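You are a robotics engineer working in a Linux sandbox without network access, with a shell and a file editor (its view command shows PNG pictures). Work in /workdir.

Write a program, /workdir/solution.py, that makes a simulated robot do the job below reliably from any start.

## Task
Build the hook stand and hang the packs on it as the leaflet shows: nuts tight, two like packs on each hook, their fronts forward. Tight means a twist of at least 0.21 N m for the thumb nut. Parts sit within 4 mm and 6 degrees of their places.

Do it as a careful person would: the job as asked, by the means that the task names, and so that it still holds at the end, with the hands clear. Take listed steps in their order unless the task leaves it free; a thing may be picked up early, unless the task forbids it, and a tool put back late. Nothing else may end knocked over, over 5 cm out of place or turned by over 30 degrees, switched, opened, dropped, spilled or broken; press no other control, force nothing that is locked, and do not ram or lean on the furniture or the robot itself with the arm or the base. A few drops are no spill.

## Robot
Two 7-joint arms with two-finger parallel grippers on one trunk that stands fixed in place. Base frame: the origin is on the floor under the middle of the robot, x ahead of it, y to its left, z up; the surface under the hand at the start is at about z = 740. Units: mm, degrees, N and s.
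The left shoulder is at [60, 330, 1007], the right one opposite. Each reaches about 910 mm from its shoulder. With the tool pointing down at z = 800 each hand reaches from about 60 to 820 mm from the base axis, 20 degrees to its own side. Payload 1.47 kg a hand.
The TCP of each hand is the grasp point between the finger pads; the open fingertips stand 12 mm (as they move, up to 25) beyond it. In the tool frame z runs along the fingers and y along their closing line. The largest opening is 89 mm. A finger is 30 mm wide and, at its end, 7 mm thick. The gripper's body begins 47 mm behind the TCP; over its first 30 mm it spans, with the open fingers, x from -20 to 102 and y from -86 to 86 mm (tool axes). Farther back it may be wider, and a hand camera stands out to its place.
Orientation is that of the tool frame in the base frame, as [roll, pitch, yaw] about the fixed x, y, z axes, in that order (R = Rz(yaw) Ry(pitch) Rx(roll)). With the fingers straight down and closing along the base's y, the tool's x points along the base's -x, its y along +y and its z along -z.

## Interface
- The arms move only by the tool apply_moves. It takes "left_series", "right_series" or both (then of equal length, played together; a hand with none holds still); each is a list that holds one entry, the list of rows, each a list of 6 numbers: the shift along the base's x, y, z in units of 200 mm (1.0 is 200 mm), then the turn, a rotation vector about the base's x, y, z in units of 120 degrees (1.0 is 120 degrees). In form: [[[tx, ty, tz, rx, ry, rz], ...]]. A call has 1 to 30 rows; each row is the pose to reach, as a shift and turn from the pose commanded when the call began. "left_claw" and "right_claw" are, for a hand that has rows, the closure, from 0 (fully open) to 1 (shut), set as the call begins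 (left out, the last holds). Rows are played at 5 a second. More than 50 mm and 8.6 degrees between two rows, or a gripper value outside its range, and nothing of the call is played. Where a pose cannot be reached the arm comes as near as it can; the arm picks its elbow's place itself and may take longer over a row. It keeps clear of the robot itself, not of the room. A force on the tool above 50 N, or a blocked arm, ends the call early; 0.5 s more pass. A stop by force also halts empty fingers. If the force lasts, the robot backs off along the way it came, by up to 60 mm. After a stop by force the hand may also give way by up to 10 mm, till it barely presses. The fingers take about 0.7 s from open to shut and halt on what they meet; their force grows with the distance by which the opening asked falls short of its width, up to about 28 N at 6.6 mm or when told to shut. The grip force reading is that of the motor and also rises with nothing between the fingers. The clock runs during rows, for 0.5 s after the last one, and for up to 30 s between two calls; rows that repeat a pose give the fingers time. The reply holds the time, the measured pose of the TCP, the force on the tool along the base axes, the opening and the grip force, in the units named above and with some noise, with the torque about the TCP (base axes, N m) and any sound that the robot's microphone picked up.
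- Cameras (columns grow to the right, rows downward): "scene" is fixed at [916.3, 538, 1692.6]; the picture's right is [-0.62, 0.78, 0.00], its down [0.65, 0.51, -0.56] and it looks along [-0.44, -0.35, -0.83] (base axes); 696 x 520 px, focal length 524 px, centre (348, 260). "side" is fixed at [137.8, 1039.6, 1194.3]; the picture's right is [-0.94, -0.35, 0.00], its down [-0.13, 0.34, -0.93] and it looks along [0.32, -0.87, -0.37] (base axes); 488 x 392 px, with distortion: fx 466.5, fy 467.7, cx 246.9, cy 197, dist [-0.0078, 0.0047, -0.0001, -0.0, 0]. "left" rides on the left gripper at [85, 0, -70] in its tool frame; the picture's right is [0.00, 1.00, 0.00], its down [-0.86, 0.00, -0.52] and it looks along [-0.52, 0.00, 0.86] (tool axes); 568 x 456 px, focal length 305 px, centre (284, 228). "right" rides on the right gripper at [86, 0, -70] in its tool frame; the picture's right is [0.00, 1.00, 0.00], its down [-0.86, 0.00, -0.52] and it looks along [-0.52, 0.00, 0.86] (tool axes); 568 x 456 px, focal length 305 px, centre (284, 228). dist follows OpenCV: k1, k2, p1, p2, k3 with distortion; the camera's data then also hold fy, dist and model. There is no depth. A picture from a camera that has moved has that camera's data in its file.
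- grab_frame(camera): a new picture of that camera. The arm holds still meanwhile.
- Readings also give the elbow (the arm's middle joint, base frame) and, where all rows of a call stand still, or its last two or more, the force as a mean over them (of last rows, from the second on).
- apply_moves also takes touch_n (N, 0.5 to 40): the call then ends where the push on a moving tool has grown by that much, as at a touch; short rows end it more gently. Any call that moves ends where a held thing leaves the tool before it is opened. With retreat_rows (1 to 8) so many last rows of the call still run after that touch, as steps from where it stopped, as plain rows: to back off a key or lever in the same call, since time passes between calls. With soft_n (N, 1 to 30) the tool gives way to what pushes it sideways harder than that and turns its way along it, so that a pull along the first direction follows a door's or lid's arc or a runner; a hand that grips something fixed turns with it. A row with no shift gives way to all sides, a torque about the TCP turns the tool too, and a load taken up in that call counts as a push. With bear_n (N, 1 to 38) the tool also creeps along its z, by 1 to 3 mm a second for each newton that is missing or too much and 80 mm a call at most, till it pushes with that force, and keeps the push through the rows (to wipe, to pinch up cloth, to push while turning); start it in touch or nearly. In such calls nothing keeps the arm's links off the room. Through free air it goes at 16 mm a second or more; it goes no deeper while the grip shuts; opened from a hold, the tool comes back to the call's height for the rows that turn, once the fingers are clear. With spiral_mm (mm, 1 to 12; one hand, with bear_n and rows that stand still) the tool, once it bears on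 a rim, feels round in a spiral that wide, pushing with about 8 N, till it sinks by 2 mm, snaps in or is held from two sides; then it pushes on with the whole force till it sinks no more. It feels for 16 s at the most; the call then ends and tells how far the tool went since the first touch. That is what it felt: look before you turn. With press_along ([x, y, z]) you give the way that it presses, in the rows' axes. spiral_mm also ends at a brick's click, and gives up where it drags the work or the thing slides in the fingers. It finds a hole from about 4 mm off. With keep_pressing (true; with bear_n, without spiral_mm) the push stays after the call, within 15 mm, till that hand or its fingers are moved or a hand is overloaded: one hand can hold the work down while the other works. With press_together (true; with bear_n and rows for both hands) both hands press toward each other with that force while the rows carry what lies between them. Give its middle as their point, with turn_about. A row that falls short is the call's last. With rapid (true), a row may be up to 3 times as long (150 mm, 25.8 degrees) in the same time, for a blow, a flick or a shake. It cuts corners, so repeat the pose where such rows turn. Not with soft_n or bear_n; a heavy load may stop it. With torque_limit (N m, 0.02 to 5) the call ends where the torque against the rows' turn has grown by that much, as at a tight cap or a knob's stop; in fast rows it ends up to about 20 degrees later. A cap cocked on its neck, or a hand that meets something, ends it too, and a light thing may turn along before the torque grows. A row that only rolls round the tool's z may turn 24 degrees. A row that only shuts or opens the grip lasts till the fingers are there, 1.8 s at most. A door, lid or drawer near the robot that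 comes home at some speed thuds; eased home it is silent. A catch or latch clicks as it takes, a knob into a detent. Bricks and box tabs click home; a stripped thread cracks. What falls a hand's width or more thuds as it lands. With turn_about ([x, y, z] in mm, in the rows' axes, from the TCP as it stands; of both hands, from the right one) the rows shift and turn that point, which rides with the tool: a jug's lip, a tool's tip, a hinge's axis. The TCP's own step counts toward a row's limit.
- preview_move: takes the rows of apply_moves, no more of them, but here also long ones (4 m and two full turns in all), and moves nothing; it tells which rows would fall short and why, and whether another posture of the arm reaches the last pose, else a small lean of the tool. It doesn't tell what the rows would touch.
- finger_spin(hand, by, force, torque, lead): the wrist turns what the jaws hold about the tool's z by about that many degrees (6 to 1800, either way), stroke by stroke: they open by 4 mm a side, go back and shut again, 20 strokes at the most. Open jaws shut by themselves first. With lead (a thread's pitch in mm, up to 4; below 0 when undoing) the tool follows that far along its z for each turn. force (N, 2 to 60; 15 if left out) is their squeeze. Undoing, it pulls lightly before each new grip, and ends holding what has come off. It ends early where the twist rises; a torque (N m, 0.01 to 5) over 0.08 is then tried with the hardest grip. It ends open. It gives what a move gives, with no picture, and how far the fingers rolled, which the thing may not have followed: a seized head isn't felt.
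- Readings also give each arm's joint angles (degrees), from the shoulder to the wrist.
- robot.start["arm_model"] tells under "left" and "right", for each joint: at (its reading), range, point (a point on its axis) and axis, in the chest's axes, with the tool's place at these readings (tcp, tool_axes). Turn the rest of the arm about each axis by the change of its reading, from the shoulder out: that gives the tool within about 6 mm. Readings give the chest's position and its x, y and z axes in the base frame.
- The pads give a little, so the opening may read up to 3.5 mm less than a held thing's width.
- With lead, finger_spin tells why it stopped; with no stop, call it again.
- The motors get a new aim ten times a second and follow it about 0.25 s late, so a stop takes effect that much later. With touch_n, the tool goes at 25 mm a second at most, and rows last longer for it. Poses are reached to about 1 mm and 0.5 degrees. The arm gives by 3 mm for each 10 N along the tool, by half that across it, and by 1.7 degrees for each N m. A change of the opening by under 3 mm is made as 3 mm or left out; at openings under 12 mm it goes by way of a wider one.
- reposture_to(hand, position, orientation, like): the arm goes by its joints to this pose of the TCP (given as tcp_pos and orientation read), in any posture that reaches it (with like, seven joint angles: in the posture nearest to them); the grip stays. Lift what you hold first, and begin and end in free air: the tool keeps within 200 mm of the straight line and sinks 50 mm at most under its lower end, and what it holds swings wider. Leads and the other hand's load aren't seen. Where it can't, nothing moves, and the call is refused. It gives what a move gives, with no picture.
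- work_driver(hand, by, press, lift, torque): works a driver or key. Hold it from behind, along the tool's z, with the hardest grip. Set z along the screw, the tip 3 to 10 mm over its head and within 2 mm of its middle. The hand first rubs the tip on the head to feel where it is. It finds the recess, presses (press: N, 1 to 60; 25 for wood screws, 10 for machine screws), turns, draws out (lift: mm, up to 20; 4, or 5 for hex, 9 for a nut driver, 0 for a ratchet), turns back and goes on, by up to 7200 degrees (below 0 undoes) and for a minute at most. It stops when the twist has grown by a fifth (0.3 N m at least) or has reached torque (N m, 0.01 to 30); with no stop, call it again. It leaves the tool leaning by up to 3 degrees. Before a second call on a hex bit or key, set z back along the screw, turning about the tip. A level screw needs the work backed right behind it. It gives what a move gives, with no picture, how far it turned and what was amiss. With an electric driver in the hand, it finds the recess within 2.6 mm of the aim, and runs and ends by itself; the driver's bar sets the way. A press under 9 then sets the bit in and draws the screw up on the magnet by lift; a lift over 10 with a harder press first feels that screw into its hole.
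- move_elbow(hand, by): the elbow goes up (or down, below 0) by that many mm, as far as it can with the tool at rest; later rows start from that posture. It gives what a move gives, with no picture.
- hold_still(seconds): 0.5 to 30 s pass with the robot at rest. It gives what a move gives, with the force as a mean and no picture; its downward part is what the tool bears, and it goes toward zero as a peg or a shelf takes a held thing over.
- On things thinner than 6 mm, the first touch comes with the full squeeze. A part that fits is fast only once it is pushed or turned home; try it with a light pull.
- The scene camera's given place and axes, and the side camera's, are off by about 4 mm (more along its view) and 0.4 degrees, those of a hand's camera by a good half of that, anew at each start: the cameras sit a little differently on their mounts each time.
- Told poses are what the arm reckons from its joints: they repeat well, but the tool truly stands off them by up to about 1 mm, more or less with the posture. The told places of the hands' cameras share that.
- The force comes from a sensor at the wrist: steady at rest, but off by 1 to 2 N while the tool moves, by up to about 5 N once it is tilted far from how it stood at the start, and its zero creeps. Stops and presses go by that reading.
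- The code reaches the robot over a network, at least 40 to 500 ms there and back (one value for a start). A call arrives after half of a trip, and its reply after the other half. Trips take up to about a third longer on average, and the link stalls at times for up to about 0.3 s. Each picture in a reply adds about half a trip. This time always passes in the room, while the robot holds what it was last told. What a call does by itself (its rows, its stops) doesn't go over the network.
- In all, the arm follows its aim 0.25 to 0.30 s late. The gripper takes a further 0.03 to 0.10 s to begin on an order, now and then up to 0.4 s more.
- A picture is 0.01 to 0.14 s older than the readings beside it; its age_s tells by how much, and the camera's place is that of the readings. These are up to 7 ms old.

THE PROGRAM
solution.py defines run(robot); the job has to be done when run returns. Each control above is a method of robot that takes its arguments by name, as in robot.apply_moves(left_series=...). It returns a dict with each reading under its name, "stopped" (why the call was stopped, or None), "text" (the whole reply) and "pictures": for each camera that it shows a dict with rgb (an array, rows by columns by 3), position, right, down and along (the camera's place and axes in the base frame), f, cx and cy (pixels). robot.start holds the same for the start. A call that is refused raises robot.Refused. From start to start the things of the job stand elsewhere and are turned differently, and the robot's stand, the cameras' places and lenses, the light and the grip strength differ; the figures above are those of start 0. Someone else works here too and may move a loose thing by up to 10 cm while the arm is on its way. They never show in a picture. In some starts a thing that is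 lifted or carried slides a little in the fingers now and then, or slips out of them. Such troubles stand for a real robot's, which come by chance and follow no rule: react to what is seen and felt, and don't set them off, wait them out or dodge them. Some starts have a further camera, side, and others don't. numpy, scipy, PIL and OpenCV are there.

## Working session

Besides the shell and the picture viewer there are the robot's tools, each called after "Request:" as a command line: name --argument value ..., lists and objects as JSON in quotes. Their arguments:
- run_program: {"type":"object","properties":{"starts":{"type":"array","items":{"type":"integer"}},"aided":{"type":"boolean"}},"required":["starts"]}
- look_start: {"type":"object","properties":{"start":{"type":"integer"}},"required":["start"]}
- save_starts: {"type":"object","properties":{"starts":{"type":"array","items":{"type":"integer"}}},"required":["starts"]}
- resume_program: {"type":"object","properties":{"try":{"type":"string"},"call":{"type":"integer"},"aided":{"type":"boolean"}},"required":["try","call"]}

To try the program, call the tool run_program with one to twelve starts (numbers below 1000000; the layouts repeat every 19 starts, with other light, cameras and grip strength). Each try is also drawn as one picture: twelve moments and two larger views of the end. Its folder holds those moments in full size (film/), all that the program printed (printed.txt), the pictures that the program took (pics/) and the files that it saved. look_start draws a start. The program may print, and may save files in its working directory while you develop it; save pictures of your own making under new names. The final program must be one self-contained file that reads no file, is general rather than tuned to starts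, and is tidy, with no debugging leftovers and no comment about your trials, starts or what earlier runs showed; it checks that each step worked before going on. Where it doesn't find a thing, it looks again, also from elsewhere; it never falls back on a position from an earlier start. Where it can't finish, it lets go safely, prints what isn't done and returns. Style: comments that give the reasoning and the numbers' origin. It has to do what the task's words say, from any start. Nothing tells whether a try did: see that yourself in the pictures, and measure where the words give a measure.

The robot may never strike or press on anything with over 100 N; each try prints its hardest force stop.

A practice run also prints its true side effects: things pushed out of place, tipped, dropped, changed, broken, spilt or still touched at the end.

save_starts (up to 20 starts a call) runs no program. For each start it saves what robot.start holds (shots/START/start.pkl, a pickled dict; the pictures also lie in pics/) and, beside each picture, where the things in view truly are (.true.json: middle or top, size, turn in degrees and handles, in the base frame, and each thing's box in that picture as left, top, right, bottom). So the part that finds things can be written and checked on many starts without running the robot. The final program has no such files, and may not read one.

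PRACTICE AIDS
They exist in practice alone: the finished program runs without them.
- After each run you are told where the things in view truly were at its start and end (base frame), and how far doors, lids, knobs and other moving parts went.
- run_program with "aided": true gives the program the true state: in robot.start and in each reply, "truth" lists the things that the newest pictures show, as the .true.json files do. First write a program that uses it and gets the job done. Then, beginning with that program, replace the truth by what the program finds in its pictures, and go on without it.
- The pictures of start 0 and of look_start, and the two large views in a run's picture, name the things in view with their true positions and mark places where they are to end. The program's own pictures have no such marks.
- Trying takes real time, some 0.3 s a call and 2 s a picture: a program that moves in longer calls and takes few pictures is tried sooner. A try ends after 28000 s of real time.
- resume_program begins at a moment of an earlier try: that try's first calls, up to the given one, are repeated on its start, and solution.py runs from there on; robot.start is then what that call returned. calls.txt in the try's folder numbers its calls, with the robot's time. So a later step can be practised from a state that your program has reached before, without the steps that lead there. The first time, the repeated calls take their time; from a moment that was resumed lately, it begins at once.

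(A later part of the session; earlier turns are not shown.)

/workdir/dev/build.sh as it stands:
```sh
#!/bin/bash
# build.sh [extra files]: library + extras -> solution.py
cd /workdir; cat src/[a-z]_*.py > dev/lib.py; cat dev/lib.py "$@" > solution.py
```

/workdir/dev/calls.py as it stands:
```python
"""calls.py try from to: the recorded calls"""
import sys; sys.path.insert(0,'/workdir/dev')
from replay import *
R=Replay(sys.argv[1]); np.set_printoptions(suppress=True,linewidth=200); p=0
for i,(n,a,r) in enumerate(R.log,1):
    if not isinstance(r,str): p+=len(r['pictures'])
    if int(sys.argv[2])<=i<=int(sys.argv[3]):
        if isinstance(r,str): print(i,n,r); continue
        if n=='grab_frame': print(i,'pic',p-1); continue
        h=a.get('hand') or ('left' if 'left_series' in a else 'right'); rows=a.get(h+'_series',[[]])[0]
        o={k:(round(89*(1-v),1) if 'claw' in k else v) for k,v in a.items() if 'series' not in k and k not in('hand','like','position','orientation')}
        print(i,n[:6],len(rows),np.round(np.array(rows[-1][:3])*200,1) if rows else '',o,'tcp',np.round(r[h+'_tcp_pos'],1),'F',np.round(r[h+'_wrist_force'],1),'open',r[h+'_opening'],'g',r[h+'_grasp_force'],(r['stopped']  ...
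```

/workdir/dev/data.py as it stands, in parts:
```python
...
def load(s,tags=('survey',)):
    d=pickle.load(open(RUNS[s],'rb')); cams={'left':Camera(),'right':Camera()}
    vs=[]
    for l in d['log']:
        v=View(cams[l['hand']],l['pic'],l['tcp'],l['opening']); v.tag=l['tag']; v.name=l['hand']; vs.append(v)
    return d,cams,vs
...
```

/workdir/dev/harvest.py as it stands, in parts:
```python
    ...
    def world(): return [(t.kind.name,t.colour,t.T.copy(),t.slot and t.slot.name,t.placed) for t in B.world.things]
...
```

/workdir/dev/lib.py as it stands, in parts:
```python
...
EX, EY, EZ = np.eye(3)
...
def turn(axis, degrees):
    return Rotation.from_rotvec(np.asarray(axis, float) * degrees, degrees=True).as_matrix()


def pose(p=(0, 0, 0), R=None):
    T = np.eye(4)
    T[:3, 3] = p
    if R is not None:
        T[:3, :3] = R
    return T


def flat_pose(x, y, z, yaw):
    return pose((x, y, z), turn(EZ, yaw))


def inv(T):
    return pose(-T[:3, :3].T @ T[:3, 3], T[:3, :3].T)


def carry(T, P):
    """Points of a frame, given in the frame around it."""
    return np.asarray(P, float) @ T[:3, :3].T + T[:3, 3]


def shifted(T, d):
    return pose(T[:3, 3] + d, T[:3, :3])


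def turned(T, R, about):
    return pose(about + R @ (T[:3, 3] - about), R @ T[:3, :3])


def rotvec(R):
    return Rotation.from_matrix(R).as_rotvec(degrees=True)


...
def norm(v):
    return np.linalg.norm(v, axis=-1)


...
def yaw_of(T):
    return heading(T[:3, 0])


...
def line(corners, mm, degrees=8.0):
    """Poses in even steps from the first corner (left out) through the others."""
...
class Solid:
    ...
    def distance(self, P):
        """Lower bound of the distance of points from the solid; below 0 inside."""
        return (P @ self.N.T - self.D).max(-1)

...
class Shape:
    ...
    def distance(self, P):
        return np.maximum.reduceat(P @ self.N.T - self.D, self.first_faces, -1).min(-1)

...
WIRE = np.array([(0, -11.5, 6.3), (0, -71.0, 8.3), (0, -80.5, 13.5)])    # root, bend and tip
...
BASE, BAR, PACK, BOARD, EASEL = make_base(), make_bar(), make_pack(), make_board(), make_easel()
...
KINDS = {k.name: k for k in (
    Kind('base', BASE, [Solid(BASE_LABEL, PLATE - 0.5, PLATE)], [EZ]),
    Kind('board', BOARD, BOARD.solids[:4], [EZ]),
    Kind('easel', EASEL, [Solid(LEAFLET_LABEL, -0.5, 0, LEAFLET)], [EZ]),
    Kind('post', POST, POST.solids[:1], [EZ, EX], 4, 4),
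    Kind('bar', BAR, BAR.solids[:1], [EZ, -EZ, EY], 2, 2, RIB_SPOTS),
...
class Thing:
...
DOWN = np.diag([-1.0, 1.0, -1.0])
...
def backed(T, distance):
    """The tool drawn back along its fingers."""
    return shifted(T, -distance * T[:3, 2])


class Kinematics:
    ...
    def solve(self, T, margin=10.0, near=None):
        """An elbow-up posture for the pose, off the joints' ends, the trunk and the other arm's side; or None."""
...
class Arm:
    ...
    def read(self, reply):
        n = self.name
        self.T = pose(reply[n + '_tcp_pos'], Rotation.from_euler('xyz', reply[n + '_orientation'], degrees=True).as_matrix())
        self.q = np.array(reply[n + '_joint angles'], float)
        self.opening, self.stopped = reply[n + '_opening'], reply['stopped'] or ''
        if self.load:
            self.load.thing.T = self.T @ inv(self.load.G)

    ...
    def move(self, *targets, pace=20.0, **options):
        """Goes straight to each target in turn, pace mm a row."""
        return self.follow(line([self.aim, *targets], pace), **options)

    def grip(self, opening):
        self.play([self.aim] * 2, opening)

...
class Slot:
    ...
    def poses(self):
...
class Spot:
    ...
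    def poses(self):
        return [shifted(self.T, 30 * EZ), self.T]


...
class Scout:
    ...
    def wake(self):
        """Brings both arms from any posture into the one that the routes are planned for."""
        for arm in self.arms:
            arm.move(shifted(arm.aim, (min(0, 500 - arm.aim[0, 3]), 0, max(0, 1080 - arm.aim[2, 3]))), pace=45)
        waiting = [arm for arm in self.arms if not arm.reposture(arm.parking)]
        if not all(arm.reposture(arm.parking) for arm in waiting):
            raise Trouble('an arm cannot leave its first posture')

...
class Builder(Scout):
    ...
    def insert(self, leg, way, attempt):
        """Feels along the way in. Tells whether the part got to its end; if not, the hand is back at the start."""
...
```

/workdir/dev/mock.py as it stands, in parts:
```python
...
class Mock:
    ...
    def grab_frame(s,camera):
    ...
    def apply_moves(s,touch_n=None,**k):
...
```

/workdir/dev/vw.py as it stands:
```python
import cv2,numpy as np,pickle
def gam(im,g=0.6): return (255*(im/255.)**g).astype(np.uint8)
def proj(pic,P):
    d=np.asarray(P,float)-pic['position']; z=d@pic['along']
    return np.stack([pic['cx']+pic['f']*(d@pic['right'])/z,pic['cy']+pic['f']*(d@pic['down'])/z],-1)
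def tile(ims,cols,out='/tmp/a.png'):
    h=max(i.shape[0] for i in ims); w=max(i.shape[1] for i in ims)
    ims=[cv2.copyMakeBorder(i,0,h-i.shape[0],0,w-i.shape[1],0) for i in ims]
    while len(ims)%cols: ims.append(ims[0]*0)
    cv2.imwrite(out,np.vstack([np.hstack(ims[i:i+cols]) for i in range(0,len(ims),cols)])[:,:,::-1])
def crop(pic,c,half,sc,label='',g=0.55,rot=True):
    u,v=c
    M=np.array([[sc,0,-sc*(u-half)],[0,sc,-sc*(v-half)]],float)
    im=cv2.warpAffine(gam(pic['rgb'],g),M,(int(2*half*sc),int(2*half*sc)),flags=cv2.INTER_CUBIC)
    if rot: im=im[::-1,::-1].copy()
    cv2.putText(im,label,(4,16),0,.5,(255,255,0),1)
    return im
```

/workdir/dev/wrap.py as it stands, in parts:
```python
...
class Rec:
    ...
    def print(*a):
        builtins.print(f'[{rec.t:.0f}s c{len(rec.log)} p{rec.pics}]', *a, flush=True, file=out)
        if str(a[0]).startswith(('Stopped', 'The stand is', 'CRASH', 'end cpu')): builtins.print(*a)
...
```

```bash
cd /workdir && for s in 2 5 16; do echo == $s; cat runs/014_start$s/log.txt; ls runs/014_start$s/pics | grep png; done; ls runs/008_* -d; ls runs/009_* -d; python3 - <<'E'
import json,glob
for s in (2,5,15,16,18,3):
    f=sorted(glob.glob(f'/workdir/shots/{s}/**/*scene*.true.json',recursive=True))
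    d=json.load(open(f[0])); d=d['things'] if isinstance(d,dict) else d
    for t in d:
        if 'saddle' in t['name'] or 'post' in t['name']: print(s,{k:t[k] for k in t if k not in('box','handles')})
E
```

```text
== 2
inside from [41 66] heading -40.000000000000014
3 [ 0.7 -0.3 -0.3] [-0.   3.  -0.1] 22.7 
6 [ 1.6 -3.3  0. ] [ 0.7  4.5 -0.9] 22.7 
9 [ 2.8 -5.5  0.4] [ 1.3  5.3 -1.6] 22.7 
12 [  4.5 -10.3   2.5] [ 1.6  6.7 -1.4] 22.7 
15 [  5.4 -13.4   3.5] [ 2.4  7.9 -1.5] 22.7 
18 [  6.8 -17.3   5.9] [ 3.   9.  -1.4] 23.2 
21 [  8.2 -20.4   7.5] [ 4.6 11.1 -1.4] 23.2 
24 [  9.9 -21.9   8.6] [ 5.  13.3 -1.6] 24.0 
27 [ 11.2 -23.3   9.7] [ 5.4 16.1 -1.4] 24.8 
30 [ 11.6 -25.   10.1] [ 6.3 17.9 -1.5] 25.1 
33 [ 12.7 -27.2  11. ] [ 6.9 20.5 -1.5] 25.7 
36 [ 13.9 -29.9  12.9] [ 7.7 22.  -1.8] 26.5 
000_left.png
000_right.png
000_scene.png
000_side.png
027_left.png
== 5
inside from [47 68] heading -25.00000000000001
3 [ 1.  -2.8 -0.2] [-0.2  1.3  0. ] 22.8 
6 [ 1.  -6.6 -0.3] [ 0.9  2.1 -1.2] 22.8 
9 [  2.2 -13.1   4.3] [ 0.8  2.6 -1.3] 22.8 
12 [  2.7 -17.2   6.3] [ 0.8  2.8 -1.2] 22.8 
15 [  4.1 -23.    9.4] [ 0.8  3.3 -1.2] 22.8 
18 [  4.3 -26.7  11.1] [ 0.8  3.8 -1.3] 22.8 
21 [  5.2 -32.9  14.4] [ 0.9  4.3 -1.3] 22.8 
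inside from [49 69] heading -167.00000000000003
3 [-0.  -2.7 -0.6] [-0.   1.5  0.2] 22.8 
6 [-0.7 -7.  -1.7] [-0.6  2.   1.3] 22.8 
9 [ -0.6 -11.1  -2.5] [-1.3  2.3  1.9] 22.8 
12 [ -1.1 -15.7  -3.3] [-1.7  2.9  2.9] 22.8 
15 [ -1.9 -20.1  -3.7] [-2.8  3.3  4. ] 22.8 
18 [ -2.2 -25.7  -5.6] [-3.2  3.5  4.8] 22.8 
21 [ -3.  -29.6  -6.4] [-4.   4.1  6.2] 22.8 
24 [ -1.2 -35.8  -7.8] [-4.4  4.4  6.2] 22.8 
000_left.png
000_right.png
000_scene.png
000_side.png
021_left.png
041_left.png
== 16
inside from [15 34] heading 176.99999999999997
3 [ 1.  -1.1  1.5] [0.2 2.2 0.6] 13.6 
6 [ 1.  -1.7  2.9] [0.  5.  0.4] 13.6 
9 [ 1.2 -1.4  3.2] [-0.1  8.2  0.5] 13.6 
12 [ 0.9 -1.   1.7] [ 0.1 11.   0.5] 13.6 
15 [ 0.  -0.4  0.7] [ 0.1 14.3  0.5] 13.6 
18 [ 0.4 -0.2 -0.3] [ 0.2 17.4  0.7] 13.6 
21 [ 0.4 -0.1 -0.2] [ 0.2 20.7  0.8] 13.6 
24 [ 0.2 -1.8  1.2] [-0.  23.   1.4] 14.1 
27 [-0.3 -2.3  3.1] [ 0.2 25.4  1.3] 14.1 
30 [-0.3 -2.2  3.2] [ 0.6 28.4  1.8] 14.1 
33 [-0.3 -2.3  3.5] [ 0.6 31.9  1.7] 14.1 
36 [ 0.  -2.   3.7] [ 0.6 35.1  1.7] 14.1 
39 [ 0.5 -2.5  3. ] [ 0.5 37.5  1.6] 14.1 
42 [ 0.7 -1.9  3.4] [ 0.1 40.9  1.6] 14.1 
45 [-0.5 -0.8  4.1] [ 1.1 44.7  1.5] 14.1 
48 [ 0.9 -1.1  4. ] [ 1.  47.6  1.7] 14.1 
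51 [-0.1 -2.1  3. ] [ 0.8 50.1  1.5] 14.1 
54 [ 0.1 -0.3 -0.1] [ 1.2 54.1 -0.3] 13.6 
57 [ 0.5 -0.3 -0.2] [ 1.  56.8  0. ] 13.6 
60 [ 0.4 -0.2  0. ] [ 1.1 59.2  0. ] 13.6 
63 [ 0.5 -0.2  0. ] [ 0.9 62.4 -0.1] 13.6 
66 [ 0.2 -0.3  0.2] [ 1.2 65.6  0. ] 13.6 
69 [ 0.3 -0.3 -0.2] [ 0.9 68.7  0.1] 13.6 
72 [ 0.5 -0.4 -0.1] [ 1.1 72.4 -0.1] 13.6 
000_left.png
000_right.png
000_scene.png
000_side.png
043_left.png
runs/008_start13
runs/008_start8
runs/008_start9
runs/009_start0
runs/009_start1
runs/009_start12
runs/009_start14
runs/009_start16
runs/009_start17
runs/009_start18
runs/009_start2
runs/009_start3
runs/009_start4
runs/009_start6
2 {'name': 'square post', 'centre': [605.0, 300.0, 827.0], 'size': [16.0, 16.0, 159.0], 'yaw': -90.0, 'tilt': 0, 'foot_top_z': [748.0, 907.0]}
2 {'name': 'square post', 'centre': [605.0, 230.0, 827.0], 'size': [16.0, 16.0, 159.0], 'yaw': -90.0, 'tilt': 0, 'foot_top_z': [748.0, 907.0]}
2 {'name': 'saddle hook', 'centre': [484.0, 178.0, 764.0], 'size': [20.0, 95.0, 32.0], 'yaw': -130.0, 'tilt': 0, 'foot_top_z': [748.0, 780.0]}
2 {'name': 'saddle hook', 'centre': [331.0, -13.0, 756.0], 'size': [20.0, 95.0, 32.0], 'yaw': 176.0, 'tilt': 0, 'foot_top_z': [740.0, 772.0]}
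2 {'name': 'saddle hook', 'centre': [701.0, 213.0, 756.0], 'size': [20.0, 95.0, 32.0], 'yaw': 82.0, 'tilt': 0, 'foot_top_z': [740.0, 772.0]}
2 {'name': 'saddle hook', 'centre': [585.0, 413.0, 756.0], 'size': [20.0, 95.0, 32.0], 'yaw': -140.0, 'tilt': 0, 'foot_top_z': [740.0, 772.0]}
5 {'name': 'square post', 'centre': [555.0, 400.0, 827.0], 'size': [16.0, 16.0, 159.0], 'yaw': -90.0, 'tilt': 0, 'foot_top_z': [748.0, 907.0]}
5 {'name': 'square post', 'centre': [555.0, 330.0, 827.0], 'size': [16.0, 16.0, 159.0], 'yaw': -90.0, 'tilt': 0, 'foot_top_z': [748.0, 907.0]}
5 {'name': 'saddle hook', 'centre': [440.0, 403.0, 764.0], 'size': [20.0, 95.0, 32.0], 'yaw': -115.0, 'tilt': 0, 'foot_top_z': [748.0, 780.0]}
5 {'name': 'saddle hook', 'centre': [397.0, 303.0, 764.0], 'size': [20.0, 95.0, 32.0], 'yaw': 103.0, 'tilt': 0, 'foot_top_z': [748.0, 780.0]}
5 {'name': 'saddle hook', 'centre': [260.0, 232.0, 756.0], 'size': [20.0, 95.0, 32.0], 'yaw': -174.0, 'tilt': 0, 'foot_top_z': [740.0, 772.0]}
5 {'name': 'saddle hook', 'centre': [524.0, 507.0, 756.0], 'size': [20.0, 95.0, 32.0], 'yaw': -125.0, 'tilt': 0, 'foot_top_z': [740.0, 772.0]}
15 {'name': 'square post', 'centre': [555.0, 300.0, 827.0], 'size': [16.0, 16.0, 159.0], 'yaw': -90.0, 'tilt': 0, 'foot_top_z': [748.0, 907.0]}
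15 {'name': 'square post', 'centre': [555.0, 230.0, 827.0], 'size': [16.0, 16.0, 159.0], 'yaw': -90.0, 'tilt': 0, 'foot_top_z': [748.0, 907.0]}
15 {'name': 'saddle hook', 'centre': [439.0, 141.0, 764.0], 'size': [20.0, 95.0, 32.0], 'yaw': -120.0, 'tilt': 0, 'foot_top_z': [748.0, 780.0]}
15 {'name': 'saddle hook', 'centre': [639.0, 224.0, 756.0], 'size': [20.0, 95.0, 32.0], 'yaw': 12.0, 'tilt': 0, 'foot_top_z': [740.0, 772.0]}
15 {'name': 'saddle hook', 'centre': [476.0, 298.0, 764.0], 'size': [20.0, 95.0, 32.0], 'yaw': 93.0, 'tilt': 0, 'foot_top_z': [748.0, 780.0]}
15 {'name': 'saddle hook', 'centre': [617.0, 375.0, 756.0], 'size': [20.0, 95.0, 32.0], 'yaw': 75.0, 'tilt': 0, 'foot_top_z': [740.0, 772.0]}
16 {'name': 'square post', 'centre': [605.0, 400.0, 827.0], 'size': [16.0, 16.0, 159.0], 'yaw': -90.0, 'tilt': 0, 'foot_top_z': [748.0, 907.0]}
16 {'name': 'square post', 'centre': [605.0, 330.0, 827.0], 'size': [16.0, 16.0, 159.0], 'yaw': -90.0, 'tilt': 0, 'foot_top_z': [748.0, 907.0]}
16 {'name': 'saddle hook', 'centre': [521.0, 234.0, 764.0], 'size': [20.0, 95.0, 32.0], 'yaw': -62.0, 'tilt': 0, 'foot_top_z': [748.0, 780.0]}
16 {'name': 'saddle hook', 'centre': [634.0, 467.0, 756.0], 'size': [20.0, 95.0, 32.0], 'yaw': 55.0, 'tilt': 0, 'foot_top_z': [740.0, 772.0]}
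16 {'name': 'saddle hook', 'centre': [481.0, 311.0, 764.0], 'size': [20.0, 95.0, 32.0], 'yaw': 87.0, 'tilt': 0, 'foot_top_z': [748.0, 780.0]}
16 {'name': 'saddle hook', 'centre': [521.0, 434.0, 764.0], 'size': [20.0, 95.0, 32.0], 'yaw': -156.0, 'tilt': 0, 'foot_top_z': [748.0, 780.0]}
18 {'name': 'square post', 'centre': [605.0, 300.0, 827.0], 'size': [16.0, 16.0, 159.0], 'yaw': -90.0, 'tilt': 0, 'foot_top_z': [748.0, 907.0]}
18 {'name': 'square post', 'centre': [605.0, 230.0, 827.0], 'size': [16.0, 16.0, 159.0], 'yaw': -90.0, 'tilt': 0, 'foot_top_z': [748.0, 907.0]}
18 {'name': 'saddle hook', 'centre': [450.0, 274.0, 764.0], 'size': [20.0, 95.0, 32.0], 'yaw': 102.0, 'tilt': 0, 'foot_top_z': [748.0, 780.0]}
18 {'name': 'saddle hook', 'centre': [305.0, 35.0, 756.0], 'size': [20.0, 95.0, 32.0], 'yaw': -154.0, 'tilt': 0, 'foot_top_z': [740.0, 772.0]}
18 {'name': 'saddle hook', 'centre': [616.0, 170.0, 764.0], 'size': [20.0, 95.0, 32.0], 'yaw': 63.0, 'tilt': 0, 'foot_top_z': [748.0, 780.0]}
18 {'name': 'saddle hook', 'centre': [569.0, 384.0, 756.0], 'size': [20.0, 95.0, 32.0], 'yaw': 59.0, 'tilt': 0, 'foot_top_z': [740.0, 772.0]}
3 {'name': 'square post', 'centre': [555.0, 350.0, 827.0], 'size': [16.0, 16.0, 159.0], 'yaw': -90.0, 'tilt': 0, 'foot_top_z': [748.0, 907.0]}
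3 {'name': 'square post', 'centre': [555.0, 280.0, 827.0], 'size': [16.0, 16.0, 159.0], 'yaw': -90.0, 'tilt': 0, 'foot_top_z': [748.0, 907.0]}
3 {'name': 'saddle hook', 'centre': [276.0, 31.0, 756.0], 'size': [20.0, 95.0, 32.0], 'yaw': -6.0, 'tilt': 0, 'foot_top_z': [740.0, 772.0]}
3 {'name': 'saddle hook', 'centre': [325.0, 183.0, 764.0], 'size': [20.0, 95.0, 32.0], 'yaw': 23.0, 'tilt': 0, 'foot_top_z': [748.0, 780.0]}
3 {'name': 'saddle hook', 'centre': [604.0, 13.0, 756.0], 'size': [20.0, 95.0, 32.0], 'yaw': 86.0, 'tilt': 0, 'foot_top_z': [740.0, 772.0]}
3 {'name': 'saddle hook', 'centre': [523.0, 413.0, 756.0], 'size': [20.0, 95.0, 32.0], 'yaw': -90.0, 'tilt': 0, 'foot_top_z': [740.0, 772.0]}
```

```bash
cd /workdir && python3 - <<'E'
import sys; sys.path.insert(0,'dev')
from vw import *
import glob
fs=['runs/014_start2/pics/027_left.png','runs/014_start5/pics/021_left.png','runs/014_start5/pics/041_left.png','runs/014_start16/pics/043_left.png']
tile([gam(cv2.imread(f)[...,::-1],.6) for f in fs],2)
E
```

```text
(no output)
```

View /tmp/a.png

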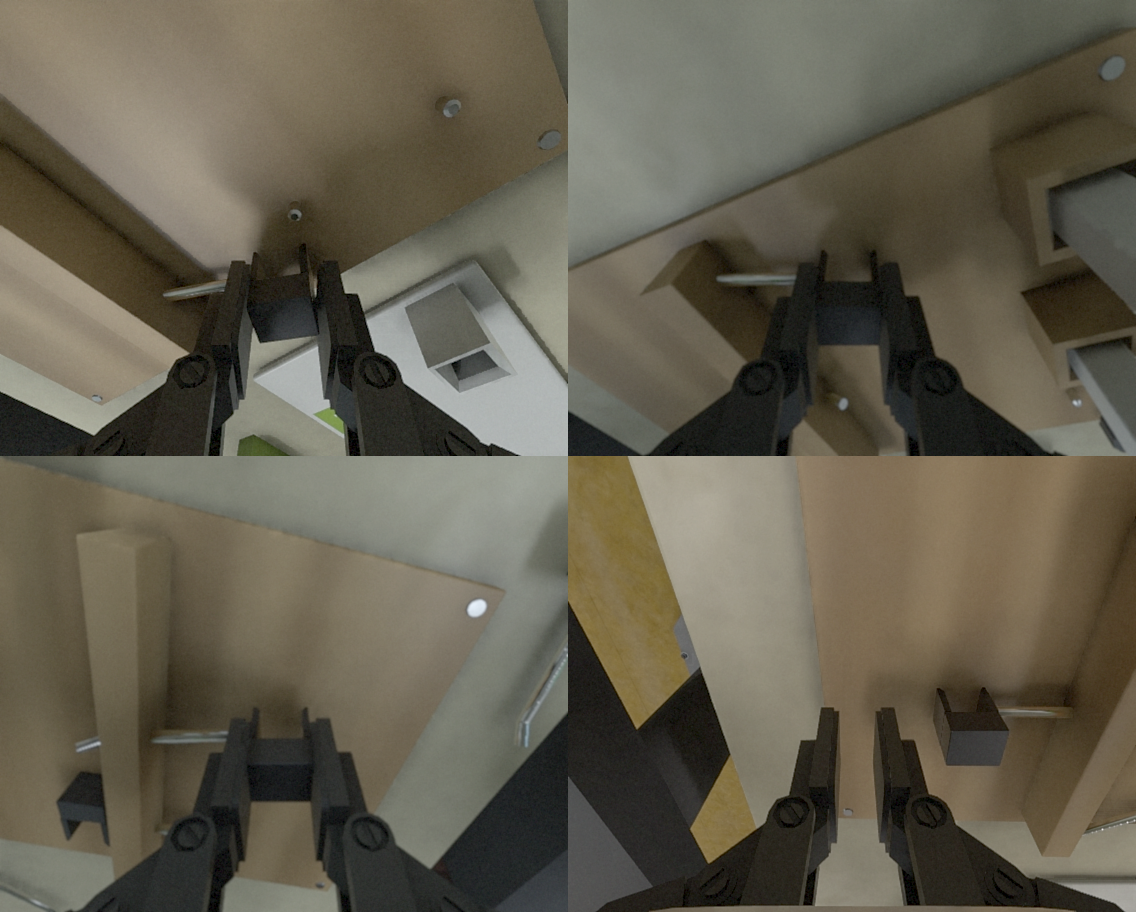

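```bash
cd /workdir && grep -n "hook\|stop" runs/013_start5/log.txt | cut -c1-200 | sed -n 1,60p
```

```text
10:[281s c136 p50]    stop: apply_moves stopped in row 11 (left hand): the force on the tool changed by as much as was asked; the 
11:[439s c139 p50]    stop: finger_spin the twist at the wrist rose to the torque asked for
14:[472s c157 p56]    stop: apply_moves stopped in row 11 (left hand): the force on the tool changed by as much as was asked; the 
15:[628s c160 p56]    stop: finger_spin the twist at the wrist rose to the torque asked for
17:[644s c170 p60] left hook [553. 486. 740.] -> hook 1 cost 2.7 tilts 0 0 G [ 0.  0. 37.] cpu 86
18:[674s c186 p64] The hook 1 sits 0.6 mm and 0.4 degrees off its place.
19:[680s c190 p66] left hook [362. 295. 748.] -> hook 2 cost 2.7 tilts 0 0 G [ 0.  0. 37.] cpu 88
20:[690s c195 p67]    stop: apply_moves stopped in row 4 (left hand): the force on the tool passed its limit at 50 N (the readings
21:[713s c207 p70] The hook 2 sits 2.1 mm and 0.2 degrees off its place.
22:[722s c211 p72] left hook [473. 388. 748.] -> hook 3 cost 2.8 tilts 0 0 G [ 0.  0. 37.] cpu 93
23:[734s c217 p73]    stop: apply_moves stopped in row 2 (left hand): the force on the tool passed its limit at 54 N (the readings
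25:[736s c218 p73]    stop: apply_moves stopped in row 5 (left hand): the held thing left the tool; the commanded pose is now the 
26:[736s c218 p73] Setback: the hook slipped out of the fingers.
27:[736s c218 p73] The hook is not where it was.
28:[762s c232 p80] left hook [264. 196. 740.] -> hook 3 cost 4.6 tilts 7 8 G [-2.  0. 37.] cpu 101
29:[794s c248 p84] The hook 3 sits 0.2 mm and 0.6 degrees off its place.
30:[794s c248 p84] Setback: no grip brings a part to the place of the hook 4.
31:[802s c252 p86] Setback: no grip brings a part to the place of the hook 4.
32:[808s c256 p88] Setback: no grip brings a part to the place of the hook 4.
33:[815s c260 p90] Setback: no grip brings a part to the place of the hook 4.
34:[822s c264 p92] Setback: no grip brings a part to the place of the hook 4.
35:[828s c268 p94] Setback: no grip brings a part to the place of the hook 4.
36:[828s c268 p94] Stopped: the hook 4 cannot be put in place.
37:[834s c269 p94] Not done: hook 4, back pink pack, back yellow pack, back blue pack, back purple pack, front pink pack, front yellow pack, front blue pack, front purple pack.
```

```bash
cd /workdir && python3 dev/calls.py 013_start5 191 200 400; python3 dev/calls.py 013_start5 213 219 400; python3 -c "import mujoco" ; ls runs/013_start5/pics | grep png | sed -n 70,80p
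```

```text
191 apply_ 4 [ -6.7 -37.9 -58.8] {'left_claw': 38.8} tcp [360.6 295.1 840.1] F [ 0.2 -0.1  0. ] open 38.5 g 0.1  
192 pic 66
193 apply_ 13 [ -0.2  -0.4 -55. ] {'touch_n': 5} tcp [361.5 295.5 785.7] F [-0.1 -0.3  0. ] open 38.5 g 0.1  
194 apply_ 2 [0. 0. 0.] {'left_claw': 14.8} tcp [361.5 295.6 785.7] F [ 0.  -0.3  0. ] open 22.8 g 27.6  
195 apply_ 7 [ 0.  0. 42.] {} tcp [365. 295. 806.] F [-1.5 -1.1  5. ] open 23.2 g 28.1 stopped in row 4 (left hand): the force on the tool passed its limit at 50 N (the readings are from after the stop); the commanded pose is now the measured one 
196 apply_ 26 [ 124.8 -176.6  180. ] {} tcp [488.1 118.4 983.9] F [-0.2 -0.1 -0.3] open 23.2 g 28.2  
197 apply_ 8 [ 18.2 -55.4 -33.8] {} tcp [506.4  63.3 948.9] F [-0.1 -0.2 -0.1] open 23.2 g 28.0  
198 pic 67
199 apply_ 16 [  0.2  -0.6 -39. ] {'touch_n': 7} tcp [507.6  62.2 913. ] F [-0.3  0.   4.4] open 23.2 g 27.4  
200 apply_ 2 [ 0.8 -0.2  1.9] {} tcp [507.6  62.2 913.1] F [-0.7  0.1  2.6] open 23.2 g 27.9  
213 pic 72
214 apply_ 13 [  0.3  -0.  -55. ] {'touch_n': 5} tcp [473.3 387.9 785.1] F [ 0.  -0.1 -0.1] open 39.2 g 0.0  
215 apply_ 2 [0. 0. 0.] {'left_claw': 14.8} tcp [473.3 387.9 785.1] F [ 0.1 -0.1  0.1] open 22.8 g 27.0  
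216 apply_ 7 [ 0.  0. 42.] {} tcp [449.  392.5 796.7] F [ -8.5   5.  -43.8] open 24.0 g 26.7  
217 apply_ 19 [  59.8 -394.7  152.7] {} tcp [448.4 395.4 796.9] F [ 7.2  2.5 -7. ] open 24.0 g 27.1 stopped in row 2 (left hand): the force on the tool passed its limit at 54 N (the readings are from after the stop); the commanded pose is now the measured one 
218 apply_ 25 [  1.4 154.8  10.2] {} tcp [448.2 404.9 889.8] F [ 0.  -0.5  0. ] open 14.5 g 0.0 stopped in row 5 (left hand): the held thing left the tool; the commanded pose is now the measured one 
219 apply_ 5 [ 10.5 -68.9 165.6] {'left_claw': 89.0} tcp [ 458.7  336.3 1055.3] F [-0.2 -0.2 -0.1] open 88.5 g 0.1  
226_left.png
228_left.png
235_left.png
242_left.png
244_left.png
246_left.png
248_left.png
250_left.png
258_left.png
260_left.png
262_left.png
```

```bash
cd /workdir && cat > dev/x6.py <<'E'


def run(robot):
    B = Builder(robot); B.wake(); arm = B.arms[0]
    def things(r):
        th = r['truth']; return th['things'] if isinstance(th, dict) else th
    th = things(robot.start)
    c = np.mean([t['centre'] for t in th if 'post' in t['name']], 0); Bd = flat_pose(c[0], c[1], 740, -90)
    B.world.things.append(Thing(KINDS['board'], 'wood', Bd))
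    out = open('log.txt', 'w'); np.set_printoptions(suppress=True)
    k = int(abs(robot.start['pictures']['scene']['position'][0] * 10 + robot.start['pictures']['scene']['position'][2] * 70))
    def go(poses, T, A, tag, **o):
        rows = [np.r_[(P[:3, 3] - arm.aim[:3, 3]) / 200, rotvec(P[:3, :3] @ arm.aim[:3, :3].T) / 120].tolist() for P in poses]
        r = robot.apply_moves(left_series=[rows], **o); arm.read(r); arm.aim = arm.T if arm.stopped else poses[-1]
        F = np.array(r['left_wrist_force']) @ T[:3, :3]
        print(' ', tag, 'F', F.round(1), 'at', ((arm.T[:3, 3] - A[:3, 3]) @ T[:3, :3]).round(1), 'want', ((poses[-1][:3, 3] - A[:3, 3]) @ T[:3, :3]).round(1), arm.opening, arm.stopped[20:110], r.get('sound') or '', file=out, flush=True)
        return norm(F)
    for t in th:
        if 'saddle' not in t['name'] or t['tilt'] > 20: continue
        T = flat_pose(t['centre'][0], t['centre'][1], t['foot_top_z'][0], t['yaw']) @ pose((0, 36, 0))
        w = carry(inv(Bd) @ T, np.linspace(WIRE[0], WIRE[2], 70))
        inside = BOARD.solids[1].distance(w) < 2.5
        if not inside.any(): continue
        k += 1; span = np.flatnonzero(inside)[[0, -1]] + 11; near = span[0] < 30
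        s = 5 if near else k % 5
        print('strategy', s, 'inside from', span, 'heading', round(yaw_of(inv(Bd) @ T)), file=out)
        tools = [T @ pose((0, 4 * near, 38), turn(EZ, a + 90 * near) @ DOWN) for a in (0, 180)]
        tool = min((X for X in tools if arm.joints.solve(X) is not None), key=lambda X: abs(arm.joints.solve(X)[6]))
        B.go(arm, backed(tool, 150), 39); arm.move(backed(tool, 30)); arm.move(tool, pace=5, touch_n=5); arm.grip(11)
        A = arm.aim; fw = -T[:3, 1]
        at = lambda up, f, pitch=0: shifted(turned(A, turn(T[:3, 0], pitch), carry(T, (0, -np.mean(span), 7.5))), up * EZ + f * fw)
        if s == 0: go([at(40, 0)] * 3, T, A, 'vertical')
        if s == 1: go([at(38, 22)] * 3, T, A, 'diagonal')
        if s == 2: go([at(60, 10)] * 3, T, A, 'rapid', rapid=True)
        if s == 3:
            for up in range(10, 42, 2):
                if go([at(up, 0)] * 2, T, A, 'slow') > 42 or arm.stopped: break
        if s == 4:
            go(line([A, at(7, 0), at(7, 0, 16)], 4, 4), T, A, 'tilt')
            f = span[0] - 27
            go(line([arm.aim, at(7, f / 2, 16)], 4, 4), T, A, 'in'); go(line([arm.aim, at(7, f, 16)], 4, 4), T, A, 'in')
            go([at(7, f, 8)], T, A, 'flatter')
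            go([at(40, f - 22, 8)] * 3, T, A, 'out')
        if s == 5:
            go(line([A, at(5, 0), at(5, 0, 7)], 4, 4), T, A, 'tilt')
            go([at(40, -22, 7)] * 3, T, A, 'out')
        free = go([arm.aim] * 2, T, A, 'rest') < 3
        if free: go(line([arm.aim, shifted(arm.aim, 20 * EZ)], 4), T, A, 'lift', touch_n=6)
        r = robot.grab_frame(camera='left')
        h = min((u for u in things(r) if 'saddle' in u['name']), key=lambda u: norm(u['centre'] - carry(arm.T @ inv(A) @ T, (0, -36, 16))))
        print('  hook', h['centre'], h['yaw'], h['tilt'], 'expected', carry(arm.T @ inv(A) @ T, (0, -36, 16)).round(), round(t['yaw']), file=out, flush=True)
        if free and arm.opening > 17:
            arm.move(shifted(arm.aim, 130 * EZ)); B.go(arm, pose((330, 480 - 70 * (k % 2), 800), arm.aim[:3, :3]))
        arm.grip(39); arm.move(backed(arm.aim, 150))
E
bash dev/build.sh dev/x6.py
```

```text
(no output)
```

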